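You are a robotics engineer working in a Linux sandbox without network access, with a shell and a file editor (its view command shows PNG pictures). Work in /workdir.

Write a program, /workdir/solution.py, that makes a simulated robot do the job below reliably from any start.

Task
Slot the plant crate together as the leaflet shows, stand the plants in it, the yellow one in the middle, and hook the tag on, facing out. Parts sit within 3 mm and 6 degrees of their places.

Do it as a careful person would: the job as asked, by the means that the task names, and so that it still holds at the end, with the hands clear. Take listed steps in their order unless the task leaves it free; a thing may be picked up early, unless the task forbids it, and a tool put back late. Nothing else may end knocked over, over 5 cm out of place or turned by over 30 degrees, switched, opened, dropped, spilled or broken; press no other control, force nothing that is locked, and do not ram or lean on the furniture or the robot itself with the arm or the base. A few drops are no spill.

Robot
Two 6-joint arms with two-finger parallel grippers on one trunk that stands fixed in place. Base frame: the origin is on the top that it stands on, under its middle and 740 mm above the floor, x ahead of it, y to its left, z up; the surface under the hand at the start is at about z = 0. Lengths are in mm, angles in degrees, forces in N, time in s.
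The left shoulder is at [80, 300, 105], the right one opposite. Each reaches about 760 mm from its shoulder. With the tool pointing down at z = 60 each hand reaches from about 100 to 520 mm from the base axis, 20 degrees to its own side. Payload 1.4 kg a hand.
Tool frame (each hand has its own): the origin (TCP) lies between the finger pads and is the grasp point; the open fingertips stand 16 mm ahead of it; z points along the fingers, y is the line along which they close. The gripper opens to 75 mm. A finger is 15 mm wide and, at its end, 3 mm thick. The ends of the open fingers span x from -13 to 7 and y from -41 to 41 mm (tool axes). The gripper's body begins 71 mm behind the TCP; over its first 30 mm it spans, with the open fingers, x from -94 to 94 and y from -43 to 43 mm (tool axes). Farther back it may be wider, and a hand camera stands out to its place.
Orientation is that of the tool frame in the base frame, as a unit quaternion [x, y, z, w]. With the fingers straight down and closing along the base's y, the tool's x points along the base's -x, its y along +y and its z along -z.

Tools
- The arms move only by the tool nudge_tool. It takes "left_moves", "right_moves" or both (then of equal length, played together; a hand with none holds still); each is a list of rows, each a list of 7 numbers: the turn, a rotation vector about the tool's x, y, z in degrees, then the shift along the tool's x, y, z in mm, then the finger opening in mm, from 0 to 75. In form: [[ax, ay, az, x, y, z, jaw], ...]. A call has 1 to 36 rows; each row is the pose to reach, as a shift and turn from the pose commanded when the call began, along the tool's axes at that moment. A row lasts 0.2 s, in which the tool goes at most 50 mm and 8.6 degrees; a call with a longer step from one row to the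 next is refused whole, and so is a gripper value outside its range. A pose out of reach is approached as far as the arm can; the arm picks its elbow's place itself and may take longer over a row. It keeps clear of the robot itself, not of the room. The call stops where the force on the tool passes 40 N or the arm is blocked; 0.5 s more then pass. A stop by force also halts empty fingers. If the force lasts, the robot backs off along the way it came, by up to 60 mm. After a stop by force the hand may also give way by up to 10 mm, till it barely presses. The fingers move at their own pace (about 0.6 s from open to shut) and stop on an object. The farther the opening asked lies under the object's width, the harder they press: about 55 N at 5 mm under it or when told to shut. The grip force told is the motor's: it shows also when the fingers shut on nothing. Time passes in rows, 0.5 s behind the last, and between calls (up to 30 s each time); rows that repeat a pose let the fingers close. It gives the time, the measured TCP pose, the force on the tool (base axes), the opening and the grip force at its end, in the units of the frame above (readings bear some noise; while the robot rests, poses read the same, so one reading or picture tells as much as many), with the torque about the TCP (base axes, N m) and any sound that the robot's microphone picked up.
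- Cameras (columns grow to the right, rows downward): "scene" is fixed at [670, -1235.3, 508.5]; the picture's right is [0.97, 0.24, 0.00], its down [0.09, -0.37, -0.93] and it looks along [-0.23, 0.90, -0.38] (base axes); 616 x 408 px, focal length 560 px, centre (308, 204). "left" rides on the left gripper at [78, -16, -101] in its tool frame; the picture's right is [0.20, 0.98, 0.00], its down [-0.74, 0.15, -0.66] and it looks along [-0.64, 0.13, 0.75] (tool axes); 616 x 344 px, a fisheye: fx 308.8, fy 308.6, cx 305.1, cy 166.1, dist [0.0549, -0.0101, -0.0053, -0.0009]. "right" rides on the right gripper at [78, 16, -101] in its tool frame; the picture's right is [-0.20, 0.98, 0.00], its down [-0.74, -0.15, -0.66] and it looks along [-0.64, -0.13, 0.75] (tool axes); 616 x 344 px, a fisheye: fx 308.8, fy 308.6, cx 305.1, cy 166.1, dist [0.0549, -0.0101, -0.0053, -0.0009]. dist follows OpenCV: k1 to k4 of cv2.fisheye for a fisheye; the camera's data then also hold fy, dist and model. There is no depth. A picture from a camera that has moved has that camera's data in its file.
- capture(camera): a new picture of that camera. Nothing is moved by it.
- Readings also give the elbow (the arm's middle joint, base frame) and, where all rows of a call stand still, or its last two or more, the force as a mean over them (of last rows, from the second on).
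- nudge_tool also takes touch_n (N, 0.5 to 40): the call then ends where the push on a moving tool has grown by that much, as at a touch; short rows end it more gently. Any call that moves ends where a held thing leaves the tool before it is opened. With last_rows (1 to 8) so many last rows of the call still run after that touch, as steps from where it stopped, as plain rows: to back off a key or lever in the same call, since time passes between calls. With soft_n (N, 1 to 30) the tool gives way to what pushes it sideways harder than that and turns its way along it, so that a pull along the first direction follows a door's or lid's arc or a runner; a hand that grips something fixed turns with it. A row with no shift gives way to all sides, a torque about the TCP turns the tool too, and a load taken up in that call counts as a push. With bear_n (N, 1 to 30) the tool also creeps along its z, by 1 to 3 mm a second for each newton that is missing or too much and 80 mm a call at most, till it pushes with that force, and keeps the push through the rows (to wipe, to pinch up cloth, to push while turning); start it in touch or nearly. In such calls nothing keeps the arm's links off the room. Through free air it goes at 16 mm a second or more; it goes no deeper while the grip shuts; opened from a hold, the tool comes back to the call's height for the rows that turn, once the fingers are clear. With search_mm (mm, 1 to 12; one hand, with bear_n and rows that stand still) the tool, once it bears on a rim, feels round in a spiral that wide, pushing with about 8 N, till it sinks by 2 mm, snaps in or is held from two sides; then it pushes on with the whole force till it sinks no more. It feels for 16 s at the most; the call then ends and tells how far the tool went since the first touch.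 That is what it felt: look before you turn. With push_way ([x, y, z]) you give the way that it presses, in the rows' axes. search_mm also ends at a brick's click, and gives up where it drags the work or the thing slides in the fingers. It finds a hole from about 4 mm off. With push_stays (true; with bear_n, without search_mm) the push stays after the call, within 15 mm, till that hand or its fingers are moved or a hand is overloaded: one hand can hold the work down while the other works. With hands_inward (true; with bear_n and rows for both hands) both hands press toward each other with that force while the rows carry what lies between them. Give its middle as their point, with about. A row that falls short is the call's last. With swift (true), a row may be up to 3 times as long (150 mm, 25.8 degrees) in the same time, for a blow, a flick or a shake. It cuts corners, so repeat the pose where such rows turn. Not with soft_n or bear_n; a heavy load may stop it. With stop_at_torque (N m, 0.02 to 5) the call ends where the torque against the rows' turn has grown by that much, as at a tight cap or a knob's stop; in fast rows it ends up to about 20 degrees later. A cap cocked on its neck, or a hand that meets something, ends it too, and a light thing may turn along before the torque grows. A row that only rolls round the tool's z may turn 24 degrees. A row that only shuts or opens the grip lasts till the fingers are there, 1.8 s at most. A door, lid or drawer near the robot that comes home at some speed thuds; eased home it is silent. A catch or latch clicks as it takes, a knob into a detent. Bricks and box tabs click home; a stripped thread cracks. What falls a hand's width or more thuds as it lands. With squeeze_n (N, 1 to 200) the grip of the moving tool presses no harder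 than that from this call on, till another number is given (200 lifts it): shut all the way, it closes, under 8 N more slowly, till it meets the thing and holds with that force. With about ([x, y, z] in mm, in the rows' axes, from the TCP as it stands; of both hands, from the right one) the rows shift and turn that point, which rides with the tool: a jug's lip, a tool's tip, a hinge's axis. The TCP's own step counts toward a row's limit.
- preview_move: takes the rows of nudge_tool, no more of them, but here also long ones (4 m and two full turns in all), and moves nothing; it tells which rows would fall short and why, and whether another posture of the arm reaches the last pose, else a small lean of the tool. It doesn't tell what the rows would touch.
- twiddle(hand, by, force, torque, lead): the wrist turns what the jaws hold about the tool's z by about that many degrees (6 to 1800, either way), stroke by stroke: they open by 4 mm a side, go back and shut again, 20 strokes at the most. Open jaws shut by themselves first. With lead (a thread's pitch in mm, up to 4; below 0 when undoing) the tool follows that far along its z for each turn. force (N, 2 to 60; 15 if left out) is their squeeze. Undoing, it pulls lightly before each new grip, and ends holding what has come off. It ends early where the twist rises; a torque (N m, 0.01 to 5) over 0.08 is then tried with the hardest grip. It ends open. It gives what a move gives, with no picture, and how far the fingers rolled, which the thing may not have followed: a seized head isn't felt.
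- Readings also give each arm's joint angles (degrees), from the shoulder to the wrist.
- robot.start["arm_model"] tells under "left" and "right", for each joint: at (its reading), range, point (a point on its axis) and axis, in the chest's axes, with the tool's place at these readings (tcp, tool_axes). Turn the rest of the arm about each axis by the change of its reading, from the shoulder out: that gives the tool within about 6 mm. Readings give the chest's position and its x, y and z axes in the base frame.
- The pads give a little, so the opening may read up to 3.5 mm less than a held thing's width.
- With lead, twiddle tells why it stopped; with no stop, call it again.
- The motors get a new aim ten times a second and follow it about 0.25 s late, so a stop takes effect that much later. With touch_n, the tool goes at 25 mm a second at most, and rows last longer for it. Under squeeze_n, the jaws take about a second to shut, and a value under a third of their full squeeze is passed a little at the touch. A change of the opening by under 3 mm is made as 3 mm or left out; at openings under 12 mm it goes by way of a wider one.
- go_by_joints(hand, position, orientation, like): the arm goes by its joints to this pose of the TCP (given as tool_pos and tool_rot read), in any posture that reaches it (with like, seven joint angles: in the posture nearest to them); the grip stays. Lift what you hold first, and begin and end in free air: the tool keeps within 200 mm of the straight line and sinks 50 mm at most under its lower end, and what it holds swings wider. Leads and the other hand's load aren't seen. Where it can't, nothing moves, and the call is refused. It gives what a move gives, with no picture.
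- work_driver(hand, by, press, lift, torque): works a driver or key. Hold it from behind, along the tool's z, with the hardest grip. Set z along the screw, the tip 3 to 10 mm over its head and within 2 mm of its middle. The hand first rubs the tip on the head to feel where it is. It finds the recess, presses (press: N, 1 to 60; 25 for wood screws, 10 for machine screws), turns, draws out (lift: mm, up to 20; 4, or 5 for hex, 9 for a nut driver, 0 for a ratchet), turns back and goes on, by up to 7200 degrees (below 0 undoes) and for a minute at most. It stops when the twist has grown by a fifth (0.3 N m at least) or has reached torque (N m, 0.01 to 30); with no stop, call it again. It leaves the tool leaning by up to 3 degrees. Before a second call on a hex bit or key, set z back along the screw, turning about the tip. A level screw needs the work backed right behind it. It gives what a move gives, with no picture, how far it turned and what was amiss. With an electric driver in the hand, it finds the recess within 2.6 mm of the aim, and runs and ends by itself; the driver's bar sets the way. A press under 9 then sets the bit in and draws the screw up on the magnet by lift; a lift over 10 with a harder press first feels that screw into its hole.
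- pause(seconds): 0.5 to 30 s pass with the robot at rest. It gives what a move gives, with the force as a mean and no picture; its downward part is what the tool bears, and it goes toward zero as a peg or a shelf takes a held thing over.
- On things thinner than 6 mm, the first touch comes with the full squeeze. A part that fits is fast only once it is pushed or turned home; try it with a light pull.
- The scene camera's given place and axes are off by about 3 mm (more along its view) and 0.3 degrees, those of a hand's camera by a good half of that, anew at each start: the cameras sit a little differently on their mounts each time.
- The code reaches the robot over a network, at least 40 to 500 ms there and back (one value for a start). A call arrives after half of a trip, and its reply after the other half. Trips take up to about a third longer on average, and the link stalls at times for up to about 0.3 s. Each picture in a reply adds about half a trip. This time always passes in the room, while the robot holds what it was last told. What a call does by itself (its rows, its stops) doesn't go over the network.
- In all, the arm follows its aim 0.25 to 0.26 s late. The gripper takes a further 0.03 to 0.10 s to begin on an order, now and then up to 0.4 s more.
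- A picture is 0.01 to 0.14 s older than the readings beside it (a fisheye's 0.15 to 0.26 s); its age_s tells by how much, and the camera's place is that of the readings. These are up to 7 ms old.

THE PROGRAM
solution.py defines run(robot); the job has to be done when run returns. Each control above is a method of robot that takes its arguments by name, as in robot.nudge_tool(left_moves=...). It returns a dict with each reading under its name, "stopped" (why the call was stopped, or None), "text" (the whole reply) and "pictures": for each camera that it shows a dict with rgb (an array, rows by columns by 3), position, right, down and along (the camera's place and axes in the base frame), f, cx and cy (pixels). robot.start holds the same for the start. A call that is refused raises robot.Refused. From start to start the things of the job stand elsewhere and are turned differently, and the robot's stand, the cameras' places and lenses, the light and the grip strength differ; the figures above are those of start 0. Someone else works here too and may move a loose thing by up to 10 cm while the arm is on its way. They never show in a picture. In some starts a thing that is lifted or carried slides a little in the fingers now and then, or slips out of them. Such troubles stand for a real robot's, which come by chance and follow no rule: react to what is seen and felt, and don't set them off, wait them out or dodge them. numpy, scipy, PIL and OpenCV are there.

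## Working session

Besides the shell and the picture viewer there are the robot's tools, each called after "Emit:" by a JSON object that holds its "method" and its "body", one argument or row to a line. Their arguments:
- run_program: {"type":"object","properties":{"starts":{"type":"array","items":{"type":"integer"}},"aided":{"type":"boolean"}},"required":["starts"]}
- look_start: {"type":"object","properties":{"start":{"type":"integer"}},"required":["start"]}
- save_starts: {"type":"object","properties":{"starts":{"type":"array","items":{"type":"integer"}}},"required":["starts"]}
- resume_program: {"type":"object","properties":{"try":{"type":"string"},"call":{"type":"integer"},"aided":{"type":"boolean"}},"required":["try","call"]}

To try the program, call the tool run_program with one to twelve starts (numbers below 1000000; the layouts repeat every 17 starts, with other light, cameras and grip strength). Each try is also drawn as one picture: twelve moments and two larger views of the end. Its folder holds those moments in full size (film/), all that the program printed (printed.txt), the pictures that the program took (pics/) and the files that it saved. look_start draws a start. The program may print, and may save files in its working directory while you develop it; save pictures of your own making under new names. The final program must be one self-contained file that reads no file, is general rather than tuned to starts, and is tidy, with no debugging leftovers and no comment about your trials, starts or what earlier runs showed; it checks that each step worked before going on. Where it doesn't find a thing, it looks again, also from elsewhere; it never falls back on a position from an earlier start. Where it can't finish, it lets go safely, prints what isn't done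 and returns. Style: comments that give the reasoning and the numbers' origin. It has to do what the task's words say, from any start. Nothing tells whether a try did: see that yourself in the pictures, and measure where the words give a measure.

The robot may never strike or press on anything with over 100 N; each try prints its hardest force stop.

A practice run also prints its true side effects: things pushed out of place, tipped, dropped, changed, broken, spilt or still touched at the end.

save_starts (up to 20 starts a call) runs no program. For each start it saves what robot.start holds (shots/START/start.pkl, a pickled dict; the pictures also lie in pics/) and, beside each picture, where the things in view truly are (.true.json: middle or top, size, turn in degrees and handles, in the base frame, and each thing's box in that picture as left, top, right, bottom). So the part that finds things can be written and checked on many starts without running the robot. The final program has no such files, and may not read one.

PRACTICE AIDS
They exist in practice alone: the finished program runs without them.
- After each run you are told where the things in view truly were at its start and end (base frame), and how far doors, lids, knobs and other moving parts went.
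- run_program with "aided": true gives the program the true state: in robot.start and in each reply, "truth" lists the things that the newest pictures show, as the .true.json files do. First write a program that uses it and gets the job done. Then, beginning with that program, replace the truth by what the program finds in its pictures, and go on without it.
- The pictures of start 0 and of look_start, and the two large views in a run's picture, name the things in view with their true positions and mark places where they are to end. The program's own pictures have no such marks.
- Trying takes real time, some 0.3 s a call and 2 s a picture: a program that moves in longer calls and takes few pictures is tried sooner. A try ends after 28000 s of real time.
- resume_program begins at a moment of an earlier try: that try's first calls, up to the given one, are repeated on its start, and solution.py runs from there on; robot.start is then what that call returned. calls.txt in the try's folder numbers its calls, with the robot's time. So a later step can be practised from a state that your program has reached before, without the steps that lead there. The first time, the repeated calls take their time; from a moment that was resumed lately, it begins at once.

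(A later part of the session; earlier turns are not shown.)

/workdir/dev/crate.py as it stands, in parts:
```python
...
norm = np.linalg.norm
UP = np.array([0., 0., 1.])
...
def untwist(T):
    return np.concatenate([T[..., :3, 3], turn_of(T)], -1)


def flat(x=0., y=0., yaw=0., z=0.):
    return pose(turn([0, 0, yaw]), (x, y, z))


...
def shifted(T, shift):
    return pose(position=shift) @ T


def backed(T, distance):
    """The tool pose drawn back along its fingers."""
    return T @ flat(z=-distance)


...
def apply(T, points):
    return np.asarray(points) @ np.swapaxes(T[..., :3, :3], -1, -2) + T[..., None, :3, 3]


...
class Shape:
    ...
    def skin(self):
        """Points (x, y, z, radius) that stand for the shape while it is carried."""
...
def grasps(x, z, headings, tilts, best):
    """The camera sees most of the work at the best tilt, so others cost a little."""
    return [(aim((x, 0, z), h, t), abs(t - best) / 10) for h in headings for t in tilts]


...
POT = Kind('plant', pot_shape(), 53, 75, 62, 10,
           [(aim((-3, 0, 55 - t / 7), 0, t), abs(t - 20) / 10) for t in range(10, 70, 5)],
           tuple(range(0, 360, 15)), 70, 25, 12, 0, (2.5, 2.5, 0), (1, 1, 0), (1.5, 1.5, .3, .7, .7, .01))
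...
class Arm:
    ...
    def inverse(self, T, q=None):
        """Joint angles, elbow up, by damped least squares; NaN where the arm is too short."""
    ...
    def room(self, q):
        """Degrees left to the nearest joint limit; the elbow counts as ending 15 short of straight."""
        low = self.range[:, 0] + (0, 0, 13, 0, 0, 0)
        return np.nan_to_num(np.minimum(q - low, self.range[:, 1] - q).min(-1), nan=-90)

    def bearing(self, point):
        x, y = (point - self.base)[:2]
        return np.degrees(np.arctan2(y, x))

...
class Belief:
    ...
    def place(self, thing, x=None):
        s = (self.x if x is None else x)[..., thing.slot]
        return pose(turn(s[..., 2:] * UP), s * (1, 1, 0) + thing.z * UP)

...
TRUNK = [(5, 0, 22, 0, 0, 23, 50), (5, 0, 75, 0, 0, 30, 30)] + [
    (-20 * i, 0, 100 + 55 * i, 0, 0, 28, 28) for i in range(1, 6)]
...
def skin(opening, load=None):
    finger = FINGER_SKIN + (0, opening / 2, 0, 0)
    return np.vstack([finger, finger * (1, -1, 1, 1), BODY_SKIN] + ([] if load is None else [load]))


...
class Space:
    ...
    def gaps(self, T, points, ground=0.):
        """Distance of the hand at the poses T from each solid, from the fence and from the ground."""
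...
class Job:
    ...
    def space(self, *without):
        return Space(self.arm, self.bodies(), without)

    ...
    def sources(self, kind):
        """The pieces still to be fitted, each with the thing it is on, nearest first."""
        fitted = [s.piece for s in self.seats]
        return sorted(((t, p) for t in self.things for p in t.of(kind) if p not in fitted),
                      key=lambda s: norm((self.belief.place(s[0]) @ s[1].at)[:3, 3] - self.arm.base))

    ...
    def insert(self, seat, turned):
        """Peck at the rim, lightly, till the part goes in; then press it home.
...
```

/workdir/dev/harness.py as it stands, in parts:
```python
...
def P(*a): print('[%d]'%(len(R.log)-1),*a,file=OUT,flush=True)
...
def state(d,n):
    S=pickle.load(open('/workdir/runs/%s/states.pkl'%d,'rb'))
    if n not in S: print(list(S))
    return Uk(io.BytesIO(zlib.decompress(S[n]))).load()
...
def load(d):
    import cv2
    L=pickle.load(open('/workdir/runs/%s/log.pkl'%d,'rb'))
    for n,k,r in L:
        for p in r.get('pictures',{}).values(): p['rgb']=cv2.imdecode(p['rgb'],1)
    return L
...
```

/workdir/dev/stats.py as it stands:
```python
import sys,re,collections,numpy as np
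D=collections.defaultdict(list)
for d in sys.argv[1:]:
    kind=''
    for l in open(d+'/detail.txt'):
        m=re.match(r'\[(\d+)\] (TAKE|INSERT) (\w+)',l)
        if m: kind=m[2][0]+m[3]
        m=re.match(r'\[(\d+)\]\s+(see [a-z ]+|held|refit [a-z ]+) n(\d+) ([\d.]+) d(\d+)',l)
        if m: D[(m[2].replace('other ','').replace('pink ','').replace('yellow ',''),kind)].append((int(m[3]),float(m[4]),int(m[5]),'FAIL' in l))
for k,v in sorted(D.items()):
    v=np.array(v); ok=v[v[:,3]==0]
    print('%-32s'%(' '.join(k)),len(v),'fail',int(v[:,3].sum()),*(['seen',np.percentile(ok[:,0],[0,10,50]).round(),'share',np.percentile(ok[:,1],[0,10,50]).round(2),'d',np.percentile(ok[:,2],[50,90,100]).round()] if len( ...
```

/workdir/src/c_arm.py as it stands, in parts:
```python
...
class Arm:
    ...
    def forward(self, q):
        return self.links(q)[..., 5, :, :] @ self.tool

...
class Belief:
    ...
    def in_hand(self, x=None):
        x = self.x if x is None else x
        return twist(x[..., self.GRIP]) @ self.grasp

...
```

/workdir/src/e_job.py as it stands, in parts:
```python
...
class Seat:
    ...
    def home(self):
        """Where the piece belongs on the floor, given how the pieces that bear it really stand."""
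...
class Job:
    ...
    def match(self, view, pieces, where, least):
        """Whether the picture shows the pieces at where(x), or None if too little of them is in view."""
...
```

```bash
cd /workdir && cat > dev/why.py <<'E'
import sys; sys.path.insert(0,'/workdir/dev')
from harness import *
from crate import *
def names(job,*without):
    n=['trunk']*len(TRUNK)
    for t in job.things:
        for p in t.pieces:
            if p not in without: n+=[(p.kind.name if p.kind else '')+'@'+t.name]*len(p.shape.solids)
    return n+['fence','ground']
def why(job,T,opening,*without):
    sp=job.space(*without); q=job.arm.inverse(T)-job.belief.offset; g=sp.gaps(T,skin(opening)); n=names(job,*without)
    return 'room %.0f gap %.0f %s'%(job.arm.room(q),g.min(),n[g.argmin()][:22])+('' if np.isnan(q).any() else ' '+str(np.round(q).astype(int)))
E
python3 - <<'E'
import sys; sys.path.insert(0,'/workdir/dev')
from why import *
for d in '012_start2','012_start7':
    j=state(d,'end'); t,p=j.sources(POT)[0]; P=j.belief.place(t); b=j.arm.bearing(P[:3,3]); print(d,t.name,P[:3,3],b,norm(P[:2,3]-j.arm.base[:2]),j.belief.offset)
    for g,_ in POT.grasps[2::2]:
        for yaw in (-30,-15,0):
            T=P@flat(yaw=yaw)@g
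            print('%.0f'%np.degrees(np.arccos(-T[2,2])),yaw,why(j,T,75,p),'| back',why(j,backed(T,70),75,p)[:38],'| up',why(j,shifted(T,25*UP),53,p)[:30])
E
```

```text
012_start2 other pink plant [ 611.9 -456.9    8. ] -15.854402079816413 573.7265335034081 [ 0.7  0.  -0.4 -0.3  0.8 -0.7]
20 -30 room -90 gap 11 plant@pink plant | back room -90 gap 20 plant@pink plant | up room -90 gap -0 plant@pink pla
20 -15 room -90 gap 10 plant@pink plant | back room -90 gap 20 plant@pink plant | up room -90 gap -0 plant@pink pla
20 0 room -90 gap 10 plant@pink plant | back room -90 gap 20 plant@pink plant | up room -90 gap -1 plant@pink pla
30 -30 room 22 gap 11 plant@pink plant [-15  57  37  57  97  14] | back room 25 gap 21 plant@pink plant [-14   | up room 5 gap -0 plant@pink plant
30 -15 room 25 gap 10 plant@pink plant [-17  56  40  55  89   0] | back room 28 gap 21 plant@pink plant [-17   | up room 12 gap -1 plant@pink plan
30 0 room 21 gap 10 plant@pink plant [-18  58  36  58  81 -14] | back room 25 gap 21 plant@pink plant [-19   | up room -0 gap -1 plant@pink plan
40 -30 room 51 gap -6 post@crate floor [-14  44  66  32 100  13] | back room 51 gap 24 plant@pink plant [-13   | up room 46 gap -0 plant@pink plan
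40 -15 room 53 gap -8 post@crate floor [-17  43  68  30  89   0] | back room 54 gap 24 plant@pink plant [-17   | up room 48 gap -1 plant@pink plan
40 0 room 51 gap -11 post@crate floor [-19  44  66  32  78 -13] | back room 51 gap 24 plant@pink plant [-21   | up room 45 gap -1 plant@pink plan
50 -30 room 69 gap -18 end slat@crate floor [-14  37  84  11 102  12] | back room 73 gap 19 post@crate floor [-11   | up room 65 gap -7 post@crate floo
50 -15 room 71 gap -19 end slat@crate floor [-17  36  86   9  88   0] | back room 76 gap 14 long slat@crate floor [ | up room 67 gap -9 post@crate floo
50 0 room 68 gap -17 post@crate floor [-20  37  83  12  75 -12] | back room 71 gap 18 post@crate floor [-22   | up room 65 gap -13 post@crate flo
60 -30 room 73 gap -17 end slat@crate floor [-13  33  97  -9 105  10] | back room 65 gap 0 long slat@crate floor [- | up room 73 gap -17 end slat@crate
60 -15 room 76 gap -18 end slat@crate floor [-17  32  99 -11  88   0] | back room 62 gap -13 long slat@crate floor  | up room 78 gap -18 end slat@crate
60 0 room 70 gap -16 post@crate floor [-21  33  97  -8  72 -10] | back room 65 gap 10 long slat@crate floor [ | up room 70 gap -16 post@crate flo
012_start7 yellow plant [ 739.7 -499.5    8. ] -16.340723590686256 708.4323065982774 [ 0.4 -0.  -0.3 -0.9 -0.4  2.6]
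20 -30 room -90 gap 35 @plant board | back room -90 gap 87 tag@plant board | up room -90 gap 60 @plant board
20 -15 room -90 gap 35 @plant board | back room -90 gap 85 tag@plant board | up room -90 gap 59 fence
20 0 room -90 gap 35 @plant board | back room -90 gap 83 fence | up room -90 gap 59 fence
30 -30 room -90 gap 34 @plant board | back room -90 gap 82 tag@plant board | up room -90 gap 59 @plant board
30 -15 room -90 gap 34 @plant board | back room -90 gap 78 tag@plant board | up room -90 gap 59 @plant board
30 0 room -90 gap 34 @plant board | back room -90 gap 78 tag@plant board | up room -90 gap 59 @plant board
40 -30 room -90 gap 34 @plant board | back room -90 gap 53 post@crate floor | up room -90 gap 59 @plant board
40 -15 room -90 gap 34 @plant board | back room -90 gap 66 post@crate floor | up room -90 gap 59 @plant board
40 0 room -90 gap 34 @plant board | back room -90 gap 69 tag@plant board | up room -90 gap 59 @plant board
50 -30 room -90 gap 29 @plant board | back room -90 gap 22 post@crate floor | up room -90 gap 54 @plant board
50 -15 room -90 gap 29 @plant board | back room 16 gap 37 post@crate floor [-17   | up room -90 gap 54 @plant board
50 0 room -90 gap 29 @plant board | back room -90 gap 58 tag@plant board | up room -90 gap 41 @plant board
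60 -30 room 4 gap 3 @plant board [-14  76  19  28 105   6] | back room 48 gap 9 post@crate floor [-12  4 | up room -90 gap 28 @plant board
60 -15 room 16 gap 3 @plant board [-17  70  31  21  89  -4] | back room 52 gap 26 post@crate floor [-17   | up room -90 gap 28 @plant board
60 0 room -90 gap 3 @plant board | back room 46 gap 38 @plant board [-22  49   | up room -90 gap 28 @plant board
```

```bash
cd /workdir && tail -22 runs/012_start1/detail.txt | cut -c1-130; python3 - <<'E'
import sys; sys.path.insert(0,'/workdir/dev')
from why import *
j=state('012_start1','end'); seat=j.seats[-1]; P=j.belief.place(j.floor)@seat.home()
print([untwist(s.piece.at)[:3] for s in j.seats[8:11]], seat.home()[:3,3])
for g in [inv(j.belief.in_hand())]+[aim((x,0,0),0,t) for x in (-3,-8) for t in (30,40,50,60)]:
    T=P@g
    print(g[:3,3],'%.0f'%np.degrees(np.arccos(-T[2,2])),why(j,T,22)[:36],'| back',why(j,backed(T,35),22)[:34],'| up',why(j,shifted(T,24*UP),14)[:30])
E
python3 dev/ov.py 012_start1 a.png 1.1 2 356 359 365 368
```

```text
[345]   held n0 0.00 d0 [-5.5 -0.  -2.5  0.2 -0.5 -0.3] mount [-2.2 -1.  -0.8] w 51.6 FAIL
[345]   see crate floor n268 0.98 d0 [ 433.9 -212.   -46.3] off [ 0.2  0.4  0.   2.5 -0.4  2.1] 
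[345]  ERR [0.74, -0.7, -0.43, 5.87] F [-0.5, -0.8, 0.1]
[347]   held n0 0.00 d0 [-5.5 -0.  -2.5  0.2 -0.5 -0.3] mount [-2.2 -1.1 -0.8] w 51.6 FAIL
[347]   see crate floor n271 0.97 d0 [ 433.9 -212.1  -46.3] off [ 0.2  0.4  0.   2.5 -0.4  2.1] 
[347]  ERR [2.32, -1.81, -0.37, -0.3] F [-0.7, 0.6, 1.4]
[347] HOME
[351]   see crate floor n404 0.86 d6 [ 433.2 -212.   -46.1] off [ 0.1  0.3  0.4  2.2 -0.8  2.2] 
[351]   refit plant n0 0.00 d0 [ 0.  0.  8.  0.  0. 90.] FAIL
[354]   see plant board n231 0.97 d1 [ 664.1 -416.5  -26.1] off [ 0.2  0.1  0.2  2.3 -0.9  2. ] 
[354] TAKE tag plant board [  0.4 -99.8] heading -1 tilt 40 t 622.3 cpu 160
[357]   see plant board n214 0.93 d1 [ 664.1 -416.5  -26.1] off [ 0.1  0.1  0.3  2.4 -0.7  2.2] 
[359]   see plant board n233 0.82 d0 [ 663.9 -416.6  -26.1] off [ 0.2  0.1  0.3  2.4 -0.7  2.1] 
[359]   lag [  1.   9. -10.   3.   3.   2.]
[361]   see plant board n202 0.85 d0 [ 664.  -416.6  -26.1] off [ 0.2  0.1  0.3  2.4 -0.7  2.1] 
[361]   lag [ 2.  7. -8.  4.  2.  3.]
[365]   held n92 0.63 d6 [ 0.6 -0.1 -4.2 -0.   0.  -0.1] mount [-2.2 -1.2 -0.6] w 13.2 
[365]  miss [-0.4 -0.9  0.9  0.5 -0.2 -0.4] w 13.2
[368]   held n94 0.76 d1 [ 0.8 -0.2 -4.3 -0.1  0.  -0.1] mount [-2.2 -1.2 -0.6] w 13.2 
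[368]   see crate floor n613 0.85 d1 [ 432.7 -211.8  -46.1] off [ 0.2 -0.  -0.1  2.5 -0.4  2.1] 
[368] SAY Stopped: the tag cannot be brought to its place
[368] end t 647.1 cpu 163
[array([65.2,  2.8,  8. ]), array([1. , 1.5, 8. ]), array([-62.9,   1.1,   8. ])] [  0. -48.  70.]
[ 0.4  0.2 -2.8] 40 room 50 gap 0 post@crate floor [ 20  | back room 41 gap 11 plant@crate floor [ | up room 44 gap 6 plant@crate floo
[-3.  0.  0.] 30 room 43 gap 3 plant@crate floor [ 16 | back room 35 gap 12 plant@crate floor [ | up room 37 gap 9 long slat@crate 
[-3.  0.  0.] 40 room 49 gap 4 plant@crate floor [ 21 | back room 40 gap 11 plant@crate floor [ | up room 43 gap 9 plant@crate floo
[-3.  0.  0.] 50 room 41 gap -3 post@crate floor [ 26 | back room 39 gap 5 plant@crate floor [  | up room 41 gap 6 post@crate floor
[-3.  0.  0.] 60 room 30 gap -5 plant@crate floor [ 3 | back room 28 gap -1 plant@crate floor [ | up room 30 gap -4 post@crate floo
[-8.  0.  0.] 30 room 42 gap 6 plant@crate floor [ 17 | back room 34 gap 13 plant@crate floor [ | up room 37 gap 9 long slat@crate 
[-8.  0.  0.] 40 room 48 gap 3 plant@crate floor [ 22 | back room 39 gap 8 plant@crate floor [  | up room 43 gap 10 long slat@crate
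[-8.  0.  0.] 50 room 41 gap -3 plant@crate floor [ 2 | back room 39 gap 2 plant@crate floor [  | up room 41 gap 10 post@crate floo
[-8.  0.  0.] 60 room 30 gap -9 plant@crate floor [ 3 | back room 28 gap -1 plant@crate floor [ | up room 30 gap 1 post@crate floor
```

View /workdir/v/a.png

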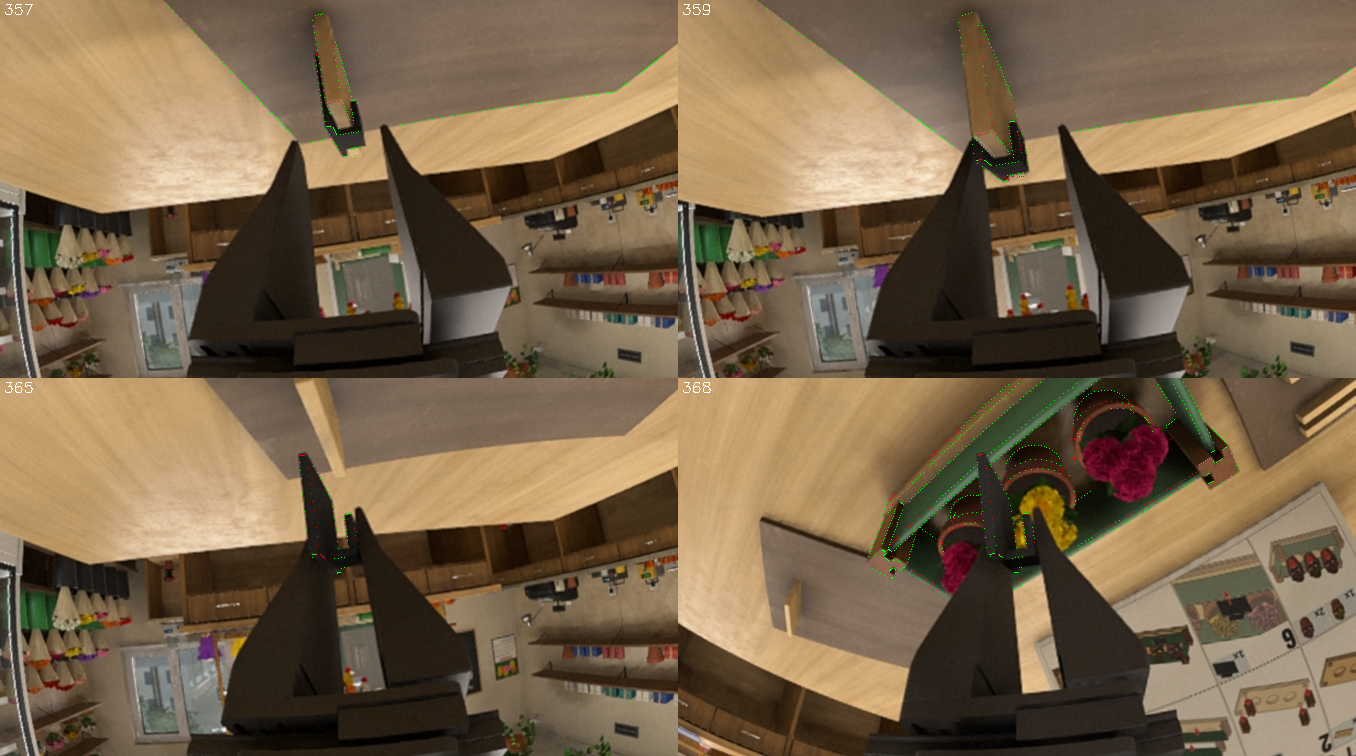

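```bash
cd /workdir && cat > dev/slips.py <<'E'
import sys,re,numpy as np
for d in sys.argv[1:]:
    prev=None; out=[]
    for l in open(d+'/detail.txt'):
        m=re.match(r'\[(\d+)\] TAKE (\w+)',l)
        if m: prev=None; kind=m[2]; first=None
        m=re.match(r'\[(\d+)\]\s+held n(\d+) ([\d.]+) d\d+ \[([^\]]*)\]',l)
        if m and 'FAIL' not in l:
            v=np.array(m[4].split(),float)
            if prev is None:
                if abs(v).max()>3: out.append('%s %s first %s'%(m[1],kind,v[[0,2,4]]))
            elif abs(v-prev).max()>1.5: out.append('%s %s %s'%(m[1],kind,np.round(v-prev,1)[[0,2,4]]))
            prev=v
        elif m and int(m[2])>25: out.append('%s %s FAIL n%s %s'%(m[1],kind,m[2],m[3]))
    print(d,'; '.join(out))
E
python3 dev/slips.py runs/012_start*; python3 dev/stats.py runs/012_start*; sed -n '/^\[179\] TAKE/,/^\[219\]/p' runs/012_start7/detail.txt | grep -E "ERR|miss|SAY"
```

```text
runs/012_start0 
runs/012_start1 139 post [ 1.2  1.6 -1.7]; 273 plant first [-4.  -2.3  0.2]; 308 plant [-0.8  2.7  3. ]; 334 plant first [-5.6 -2.4 -0.4]; 365 tag first [ 0.6 -4.2  0. ]
runs/012_start2 74 post [ 0.9  2.5 -2.6]; 234 end first [-1.9  3.1 -0.1]
runs/012_start7 320 plant first [-5.3 -2.1  0. ]
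held Iend                        34 fail 6 seen [53. 55. 62.] share [0.66 0.72 0.85] d [0. 0. 1.]
held Ilong                       38 fail 6 seen [59. 63. 70.] share [0.7  0.78 0.9 ] d [0. 0. 1.]
held Iplant                      25 fail 10 seen [27. 48. 71.] share [0.6  0.67 0.72] d [0. 1. 1.]
held Ipost                       80 fail 0 seen [ 42.  61. 105.] share [0.69 0.83 0.87] d [ 0.  0. 14.]
held Tend                        12 fail 0 seen [64. 65. 68.] share [0.63 0.66 0.84] d [0. 1. 1.]
held Tlong                       12 fail 0 seen [58. 61. 72.] share [0.58 0.79 0.9 ] d [ 0.  1. 11.]
held Tplant                      13 fail 0 seen [68. 69. 79.] share [0.58 0.6  0.72] d [ 2. 10. 13.]
held Tpost                       28 fail 0 seen [66. 68. 98.] share [0.68 0.76 0.86] d [0. 2. 8.]
held Ttag                        2 fail 0 seen [92. 92. 93.] share [0.63 0.64 0.7 ] d [4. 6. 6.]
refit end slat Iend              6 fail 0 seen [23. 26. 32.] share [0.8  0.8  0.84] d [0. 0. 0.]
refit long slat Ilong            6 fail 0 seen [23. 32. 50.] share [0.8  0.83 0.9 ] d [0. 0. 0.]
refit plant Iplant               5 fail 2 seen [37. 38. 40.] share [0.72 0.73 0.76] d [0. 2. 2.]
refit post Ipost                 14 fail 0 seen [ 62.  70. 106.] share [0.84 0.93 0.95] d [0. 0. 0.]
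see crate floor Iend             40 fail 0 seen [208. 382. 550.] share [0.86 0.89 0.95] d [1. 2. 4.]
see crate floor Ilong            44 fail 0 seen [318. 369. 414.] share [0.92 0.95 0.97] d [0. 1. 1.]
see crate floor Iplant           30 fail 0 seen [107. 183. 280.] share [0.79 0.84 0.9 ] d [1. 1. 6.]
see crate floor Ipost            94 fail 0 seen [ 31.  92. 298.] share [0.85 0.89 0.93] d [0. 2. 2.]
see crate floor Tend             6 fail 0 seen [386. 390. 677.] share [0.94 0.94 0.95] d [3. 4. 4.]
see crate floor Tlong            6 fail 0 seen [340. 397. 662.] share [0.93 0.93 0.94] d [2. 2. 2.]
see crate floor Tplant           6 fail 0 seen [536. 540. 584.] share [0.83 0.85 0.9 ] d [1. 1. 1.]
see crate floor Tpost            14 fail 0 seen [111. 153. 243.] share [0.9  0.91 0.94] d [3. 5. 5.]
see crate floor Ttag             1 fail 0 seen [613. 613. 613.] share [0.85 0.85 0.85] d [1. 1. 1.]
see plant Iend                   9 fail 3 seen [58. 63. 76.] share [0.63 0.73 0.86] d [ 0. 19. 24.]
see plant Iplant                 6 fail 1 seen [86. 86. 88.] share [0.78 0.78 0.79] d [0. 2. 2.]
see plant Tplant                 19 fail 0 seen [ 64.  77. 100.] share [0.71 0.8  0.88] d [1. 2. 7.]
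see plant board Iend             3 fail 0 seen [187. 189. 196.] share [0.93 0.93 0.94] d [1. 1. 1.]
see plant board Iplant           5 fail 0 seen [209. 218. 240.] share [0.83 0.84 0.88] d [2. 5. 7.]
see plant board Tplant           2 fail 0 seen [156. 164. 198.] share [0.89 0.9  0.93] d [3. 5. 5.]
see plant board Ttag             3 fail 0 seen [202. 204. 214.] share [0.82 0.83 0.85] d [0. 1. 1.]
see timber board Tend            14 fail 0 seen [218. 238. 296.] share [0.8  0.82 0.9 ] d [1. 3. 4.]
see timber board Tlong           15 fail 0 seen [465. 520. 544.] share [0.87 0.87 0.89] d [1. 2. 3.]
see timber board Tpost           41 fail 0 seen [236. 351. 477.] share [0.83 0.88 0.93] d [ 1.  6. 12.]
[194]  miss [ 0.3 -0.2  0.2  0.  -0.  -0.1] w 5.1
[199]  ERR [0.96, -1.53, -0.24, 78.86] F [-1.5, -1.4, -0.4]
[201]  ERR [-1.43, 0.09, 0.13, 64.22] F [0.4, -0.4, 1.0]
[203]  ERR [0.65, -0.45, -0.22, 59.49] F [2.2, 0.0, 0.2]
[205]  ERR [-0.45, 0.55, -0.06, 59.5] F [2.3, 0.9, 0.8]
[207]  ERR [0.8, 1.41, 0.02, 63.96] F [0.9, 0.7, 0.1]
[209]  ERR [-1.5, -1.02, 0.16, 58.91] F [1.7, -0.2, 0.4]
[211]  ERR [1.42, 0.19, -0.24, 61.62] F [0.8, 0.3, 0.6]
[213]  ERR [0.57, -1.28, -0.22, 50.4] F [2.2, 0.0, 0.8]
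[215]  ERR [1.35, -0.28, -0.16, 0.9] F [-0.2, -0.5, 1.0]
```

```bash
cd /workdir && python3 - <<'E'
import sys; sys.path.insert(0,'/workdir/dev')
from why import *
L=pickle.load(open('/workdir/runs/012_start1/log.pkl','rb'))
for a,b in (266,273),(328,334),(359,365),(43,48):
    for i in range(a,b):
        c,k,r=L[i]
        print(i,c[:5],len(k.get('right_moves',[])),{x:y for x,y in k.items() if x not in('right_moves','camera')},r.get('right_tool_pos'),r.get('right_width'),r.get('right_contact_force'),r.get('right_gripper_force'),r.get('time'))
    print()
j=state('012_start0','end')
q=np.array([32.2, -26.0, 136.0, 54.7, 83.0, -13.6]); T=j.arm.forward(q)
P=apply(T,BODY_SKIN[:,:3]); print(np.c_[norm(P[:,:2]-j.arm.base[:2],axis=1),P[:,2],BODY_SKIN[:,3]].T, j.arm.points[:2])
E
```

```text
266 nudge 24 {} [613.2, -406.1, 72.9] 75.1 [-2.9, 0.0, 0.0] 0.0 457.1
267 captu 0 {} None None None None None
268 nudge 26 {} [611.5, -403.3, 61.7] 75.1 [-4.6, 1.1, -0.5] 0.2 463.0
269 captu 0 {} None None None None None
270 nudge 3 {'squeeze_n': 10} [612.7, -402.9, 59.2] 51.0 [3.1, -0.3, 1.1] 11.1 466.1
271 nudge 3 {} [612.7, -402.9, 59.2] 51.0 [3.2, -1.0, 2.6] 11.2 467.3
272 nudge 5 {} [611.6, -403.8, 82.7] 51.0 [6.6, -0.8, 0.2] 10.8 468.9

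328 captu 0 {} None None None None None
329 nudge 26 {} [728.1, -438.6, 65.8] 74.5 [-7.1, 1.7, -0.2] 0.1 579.3
330 captu 0 {} None None None None None
331 nudge 3 {'squeeze_n': 10} [727.0, -438.2, 61.2] 51.6 [4.6, -2.1, 0.4] 6.1 582.0
332 nudge 3 {} [727.0, -438.2, 61.2] 51.6 [4.5, -1.2, 1.5] 6.2 583.2
333 nudge 5 {} [724.0, -436.5, 83.7] 51.6 [-7.0, 1.5, -0.7] 6.4 584.8

359 captu 0 {} None None None None None
360 nudge 20 {} [627.1, -515.0, 55.5] 34.0 [-4.5, 1.4, -1.2] 0.0 634.6
361 captu 0 {} None None None None None
362 nudge 3 {'squeeze_n': 15} [627.9, -515.5, 54.0] 13.2 [-0.9, 0.2, 0.1] 15.1 637.3
363 nudge 3 {} [627.9, -515.5, 54.0] 13.2 [-0.5, 0.7, -0.1] 14.8 638.5
364 nudge 7 {} [627.6, -515.4, 101.4] 13.2 [-5.0, 2.4, -0.9] 15.1 640.5

43 nudge 3 {'squeeze_n': 200} [223.0, -141.4, 67.9] 23.2 [1.4, 0.5, 1.8] 55.2 73.1
44 nudge 3 {} [223.0, -141.4, 67.9] 23.2 [1.3, -0.2, 1.5] 54.9 74.2
45 nudge 5 {} [222.4, -142.4, 88.6] 23.2 [0.0, 0.9, -1.0] 55.2 75.8
46 captu 0 {} None None None None None
47 nudge 5 {} [222.0, -142.7, 150.0] 23.2 [-0.3, -0.3, -1.3] 54.9 79.0

[[172.9 159.2 204.3 192.7 236.3 226.2  61.4 100.8 186.2 175.7]
 [155.6 158.5 165.5 168.5 175.5 178.4 156.  176.4 204.3 242.6]
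 [ 15.   15.   15.   15.   15.   15.   24.   12.   38.   42. ]] [[  59.9 -300.    64.2]
 [  69.3 -317.6  105.1]]
```

```bash
cd /workdir && wc -l src/*.py dev/*.py && cat src/a_shapes.py
```

```text
   336 src/a_shapes.py
   241 src/b_vision.py
   328 src/c_arm.py
   117 src/d_search.py
   505 src/e_job.py
    35 dev/ba.py
    13 dev/cam.py
  1527 dev/crate.py
     9 dev/ed.py
   102 dev/harness.py
    36 dev/kin.py
    41 dev/lib0.py
    15 dev/mont.py
    98 dev/mot.py
    27 dev/ov.py
    15 dev/slips.py
    12 dev/stats.py
    15 dev/t1.py
    18 dev/t2.py
    16 dev/t3.py
    52 dev/t4.py
   218 dev/vis.py
    12 dev/why.py
  3788 total
"""Slot the plant crate together, stand the plants in it and hook the tag on.

The right arm does all of it; the left one stays where it is, clear of the leaflet.
The joint readings are degrees off while the joinery has 0.75 mm of play, so every
fit is made by the hand camera: outlines of the kit's parts are matched to the
picture, and a Kalman filter keeps the arm's errors, the places of the things and
the seat of the held part in the fingers.  Lengths are in mm, angles in degrees.
"""
import itertools
from dataclasses import dataclass

import cv2
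import numpy as np
from scipy.linalg import block_diag
from scipy.optimize import least_squares
from scipy.spatial import ConvexHull, cKDTree
from scipy.spatial.transform import Rotation


class Retry(Exception):
    """The step at hand has to be planned anew."""


class GiveUp(Exception):
    """The job cannot be finished."""


# ---------------------------------------------------------------- poses (4 x 4)

inv = np.linalg.inv
norm = np.linalg.norm
UP = np.array([0., 0., 1.])


def pose(rotation=np.eye(3), position=(0, 0, 0)):
    position = np.asarray(position, float)
    T = np.zeros(np.broadcast_shapes(rotation.shape[:-2], position.shape[:-1]) + (4, 4))
    T[..., :3, :3], T[..., :3, 3], T[..., 3, 3] = rotation, position, 1
    return T


def turn(vector):
    vector = np.asarray(vector, float)
    matrices = Rotation.from_rotvec(vector.reshape(-1, 3), degrees=True).as_matrix()
    return matrices.reshape(vector.shape + (3,))


def turn_of(T):
    vectors = Rotation.from_matrix(T[..., :3, :3].reshape(-1, 3, 3)).as_rotvec(degrees=True)
    return vectors.reshape(T.shape[:-2] + (3,))


def twist(v):
    """Pose from a shift and a rotation vector."""
    return pose(turn(v[..., 3:]), v[..., :3])


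def untwist(T):
    return np.concatenate([T[..., :3, 3], turn_of(T)], -1)


def flat(x=0., y=0., yaw=0., z=0.):
    return pose(turn([0, 0, yaw]), (x, y, z))


def yaw_of(T):
    return np.degrees(np.arctan2(T[1, 0], T[0, 0]))


def shifted(T, shift):
    return pose(position=shift) @ T


def backed(T, distance):
    """The tool pose drawn back along its fingers."""
    return T @ flat(z=-distance)


def aim(position, heading, tilt):
    """Tool pose that closes level, its fingers tilted from straight down toward the heading."""
    return pose(turn([0, 0, heading]) @ turn([0, -tilt, 0]) @ np.diag([-1., 1, -1]), position)


def apply(T, points):
    return np.asarray(points) @ np.swapaxes(T[..., :3, :3], -1, -2) + T[..., None, :3, 3]


def unit(v):
    return v / (norm(v, axis=-1, keepdims=True) + 1e-12)


# ---------------------------------------------------------------- the kit
# All sizes were measured on the kit with the hand camera.

class Shape:
    """Edge samples to match in pictures, boxes that hide edges, and solids to keep clear of."""

    def __init__(self, is_round=False):
        self.points, self.tangents, self.bevels = np.zeros((3, 0, 3))
        self.line, self.weight = np.zeros(0, int), np.zeros(0)
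        self.boxes, self.solids, self.is_round = [], [], is_round

    def add(self, points, tangents, weight=1., bevel=(0, 0, 0)):
        """The bevel leads from the axis of a rounded edge out to where a sharp one would be."""
        self.points = np.vstack([self.points, points])
        self.tangents = np.vstack([self.tangents, tangents])
        self.bevels = np.vstack([self.bevels, np.tile(bevel, (len(points), 1))])
        self.line = np.r_[self.line, np.full(len(points), self.line.max(initial=0) + 1)]
        self.weight = np.r_[self.weight, np.full(len(points), weight)]

    def edge(self, a, b, weight=1., count=None, bevel=(0, 0, 0)):
        a, b = np.array(a, float), np.array(b, float)
        length = norm(b - a)
        count = count or max(3, round(length / (1.5 if length < 30 else 3)))
        end = min(1 / length, .2)  # corners are blurred in the picture
        along = end + (1 - 2 * end) * (np.arange(count) + .5) / count
        self.add(a + along[:, None] * (b - a), np.tile(unit(b - a), (count, 1)), weight, bevel)

    def loop(self, corners, z, weight=1., count=None):
        for a, b in zip(corners, np.roll(corners, -1, 0)):
            self.edge((*a, z), (*b, z), weight, count)

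    def prism(self, corners, low, high, weight=1., count=None):
        self.loop(corners, low, weight, count)
        self.loop(corners, high, weight, count)
        for corner in corners:
            self.edge((*corner, low), (*corner, high), weight)

    def arc(self, x, z, radius, first=0, last=354, count=60):
        a = np.radians(np.linspace(first, last, count))
        self.add(np.c_[x + radius * np.cos(a), radius * np.sin(a), np.full(count, z)],
                 np.c_[-np.sin(a), np.cos(a), np.zeros(count)])

    def box(self, x0, x1, y0, y1, z0, z1):
        self.boxes.append([[x0, y0, z0], [x1, y1, z1]])

    def solid(self, x, y, length, width, low, high, radius=0.):
        self.solids.append([x, y, (low + high) / 2, length / 2, width / 2, (high - low) / 2, radius])

    def block(self, x, y, length, width, low, high, weight=1.):
        self.prism(rectangle(x, y, length, width), low, high, weight)
        self.box(x - length / 2, x + length / 2, y - width / 2, y + width / 2, low, high)
        self.solid(x, y, length, width, low, high)

    def skin(self):
        """Points (x, y, z, radius) that stand for the shape while it is carried."""
        x, y, z, dx, dy, dz, radius = self.solids[0]
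        if self.is_round:
            plan = [(radius * np.cos(a), radius * np.sin(a)) for a in np.arange(8) * np.pi / 4]
        else:
            plan = itertools.product(np.linspace(-dx, dx, 2 + int(dx / 15)), (-dy, dy))
        return np.array([(x + a, y + b, z + c, 0) for a, b in plan for c in (-dz, 0, dz)])


def rectangle(x, y, length, width):
    return np.array([(-1, -1), (1, -1), (1, 1), (-1, 1)]) * (length / 2, width / 2) + (x, y)


FLOOR_TOP, BOARD_TOP = 20., 8.
MORTISES = [(112, 45, 180), (112, -45, 90), (-112, 45, -90), (-112, -45, 0)]  # x, y, post's yaw
POT_HOLES, POT_HOLE_BOTTOM = (66, 0, -66), 8.
POST_HEIGHT, TENON, SLAT_HEIGHT = 58., 11., 50.
GROOVE_OFFSET = -2.5  # of a groove's middle from the post's, toward the outside of the crate
TAG_ON_STAND = flat(0, -100, 0, 48)


def floor_shape():
    s = Shape()
    s.block(0, 0, 252, 118, 0, FLOOR_TOP, .3)  # rounded and pale like the table: counts less
    for x, y, _ in MORTISES:
        s.loop(rectangle(x, y, 14.5, 14.5), FLOOR_TOP, count=8)
    for x in POT_HOLES:
        s.arc(x, FLOOR_TOP, 22)
    return s


def post_shape():
    """Origin in the middle of the shoulder; the grooves, 7.5 wide and 6 deep, open to +x and +y."""
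    s = Shape()
    h, e, a, b = 11.9, 5.9, GROOVE_OFFSET - 3.75, GROOVE_OFFSET + 3.75
    s.prism(np.array([(-h, -h), (h, -h), (h, a), (e, a), (e, b), (h, b),
                      (h, h), (b, h), (b, e), (a, e), (a, h), (-h, h)]), 0, POST_HEIGHT, count=6)
    for plan in (-h, h, -h, a), (-h, a, -h, h), (-h, e, -h, e), (b, h, b, h):
        s.box(*plan, 0, POST_HEIGHT)
    s.loop(rectangle(0, 0, 13, 13), -TENON, count=8)
    for corner in rectangle(0, 0, 13, 13):
        s.edge((*corner, -TENON), (*corner, 0))
    s.box(-6.5, 6.5, -6.5, 6.5, -TENON, 1)
    s.solid(0, 0, 24, 24, -TENON, POST_HEIGHT)
    return s


def slat_shape(length):
    """Origin in the middle of the lower edge; the long edges are rounded, the ends cut square."""
    s = Shape()
    x, r = length / 2, 1.3
    for side in -1, 1:
        for z, out in (0, -r), (SLAT_HEIGHT, r):
            s.edge((-x, 3 * side, z), (x, 3 * side, z), bevel=(0, r * side, out))
            s.edge((x * side, -2.5, z), (x * side, 2.5, z), count=6)
        for y in -3, 3:
            s.edge((x * side, y, r), (x * side, y, SLAT_HEIGHT - r))
    s.box(-x, x, -3, 3, 0, SLAT_HEIGHT)
    s.solid(0, 0, length, 6, 0, SLAT_HEIGHT)
    return s


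def pot_shape():
    """Origin under the pot; the outline is the one seen from -x."""
    s = Shape(is_round=True)
    s.arc(0, 0, 19, 115, 245, 20)
    s.arc(0, 38, 26.5, 105, 255, 20)
    s.arc(0, 50, 26.5, 60, 300, 30)
    for side in (-.2, .98), (-.2, -.98):
        s.edge((*np.multiply(side, 19), 0), (*np.multiply(side, 24), 34), count=20)
        s.edge((*np.multiply(side, 26.5), 38), (*np.multiply(side, 26.5), 50), count=6)
    s.box(-3, 12, -17.5, 17.5, 1, 50)
    s.box(-3, 12, -22, 22, 28, 50)
    s.box(-15, 15, -22, 22, 55, 90)  # the flowers
    s.solid(0, 0, 0, 0, 0, 91, 26.5)
    return s


def tag_shape():
    """Origin under the middle of the hook's bridge; the writing faces -y."""
    s = Shape()
    s.loop(np.array([(-25, -7), (25, -7), (25, -4), (12, -4),
                     (12, 7), (-12, 7), (-12, -4), (-25, -4)]), 3, count=8)
    for y, width, low in (-5.5, 50, -31), (5.5, 24, -12):  # the plate and the hook's leg
        s.loop(rectangle(0, y, width, 3), low, count=8)
        for corner in rectangle(0, y, width, 3):
            s.edge((*corner, low), (*corner, 3))
        s.box(-width / 2, width / 2, y - 1.5, y + 1.5, low, 3)
    s.box(-12, 12, -7, 7, 0, 3)
    s.solid(0, 0, 50, 14, -31, 3)
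    return s


POST_SOCKETS = [flat(x, -110, yaw, 20) for x, yaw in ((-78, 0), (-26, 90), (26, 90), (78, 0))]
LONG_HOLDERS = [flat(0, y, 0, BOARD_TOP) for y in (60, 120)]
END_HOLDERS = [flat(x, -20, 0, BOARD_TOP) for x in (-58, 58)]


def rack_shape():
    """The board that holds the timber."""
    s = Shape()
    s.block(0, 0, 240, 300, 0, BOARD_TOP, .4)
    s.block(0, -110, 210, 40, BOARD_TOP, 20, .5)
    for holders, length in (LONG_HOLDERS, 140), (END_HOLDERS, 50):
        for holder, side in itertools.product(holders, (-7.6, 7.6)):
            s.block(holder[0, 3], holder[1, 3] + side, length, 8.2, BOARD_TOP, 19.5, .3)
    return s


def tray_shape():
    """The board that holds the plants, with the tag's stand."""
    s = Shape()
    s.block(0, 0, 240, 300, 0, BOARD_TOP, .4)
    s.block(*TAG_ON_STAND[:2, 3], 80, 6, BOARD_TOP, TAG_ON_STAND[2, 3])
    return s


@dataclass(eq=False)
class Kind:
    """How one kind of part is taken and fitted."""
    name: str
    shape: Shape
    width: float       # between the fingers
    opening: float     # of the fingers on the way in
    release: float     # of the fingers when letting go
    squeeze: float     # N
    grasps: list       # (tool pose on the part, cost)
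    yaws: tuple        # turns that leave the part looking the same
    run_in: float      # the fingers are clear of the part this far back along the tool
    lift: float        # the part is free of its holder this far up
    entry: float       # the part meets the rim of its seat this far above home
    foot: float        # height on the part of the face that meets the rim
    play: tuple        # at the rim: along x, along y, and half the length that has to go in
    doubt: tuple       # how far the camera may misjudge x, y and yaw
    slack: tuple       # how far the part may stray in its seat: shift and turn


def grasps(x, z, headings, tilts, best):
    """The camera sees most of the work at the best tilt, so others cost a little."""
    return [(aim((x, 0, z), h, t), abs(t - best) / 10) for h in headings for t in tilts]


POST = Kind('post', post_shape(), 24, 44, 38, 200,
            grasps(0, 44, (0, 90, 180, 270), range(5, 50, 5), 15), (0,),
            45, 25, TENON, -TENON, (.75, .75, 0), (.6, .3, 0), (.6, .6, .1, .15, .15, 2))
LONG = Kind('long slat', slat_shape(210), 6, 30, 22, 200,
            grasps(-62, 42, (0,), range(5, 40, 5), 15), (0, 180),
            40, 25, POST_HEIGHT, 0, (1, .75, 105), (.8, .3, .2), (.7, .6, .1, .7, .05, .25))
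END = Kind('end slat', slat_shape(76), 6, 30, 20, 200,
           grasps(0, 42, (0,), range(5, 55, 5), 15), (0, 180),
           40, 25, POST_HEIGHT, 0, (1, .75, 38), (.8, .3, .3), (.7, .6, .1, .7, .1, .6))
# A plant is taken by the band under its rim, and gently.
POT = Kind('plant', pot_shape(), 53, 75, 62, 10,
           [(aim((-3, 0, 55 - t / 7), 0, t), abs(t - 20) / 10) for t in range(10, 70, 5)],
           tuple(range(0, 360, 15)), 70, 25, 12, 0, (2.5, 2.5, 0), (1, 1, 0), (1.5, 1.5, .3, .7, .7, .01))
TAG = Kind('tag', tag_shape(), 14, 34, 22, 15,
           grasps(-3, 0, (0, 180), range(20, 60, 5), 25), (0,),
           35, 45, 12, -12, (6, 1, 12), (0, .5, .5), (1.5, .7, .2, 1.5, .3, 1.5))


class Piece:
    """A shape and its pose on the thing that bears it."""

    def __init__(self, shape, at=np.eye(4), kind=None):
        self.shape, self.kind = shape, kind
        self.settle(at)

    def settle(self, at):
        self.at = self.rest = at

    def likely(self):
        """Where it was seen last, but standing as gravity makes it."""
        stray = inv(self.rest) @ self.at
        return self.rest @ flat(*np.clip(stray[:2, 3], -3, 3), yaw_of(stray))


class Thing:
    """Pieces that stand level and move together; slot is their place in the filter's state."""

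    def __init__(self, name, slot, pieces):
        self.name, self.slot, self.pieces = name, slot, pieces
        self.z, self.known = 0., False

    def of(self, kind):
        return [p for p in self.pieces if p.kind is kind]

    @property
    def ample(self):
        """So many edge samples tell the thing from a chance match."""
        return 50 if self.pieces[0].kind else 100
```

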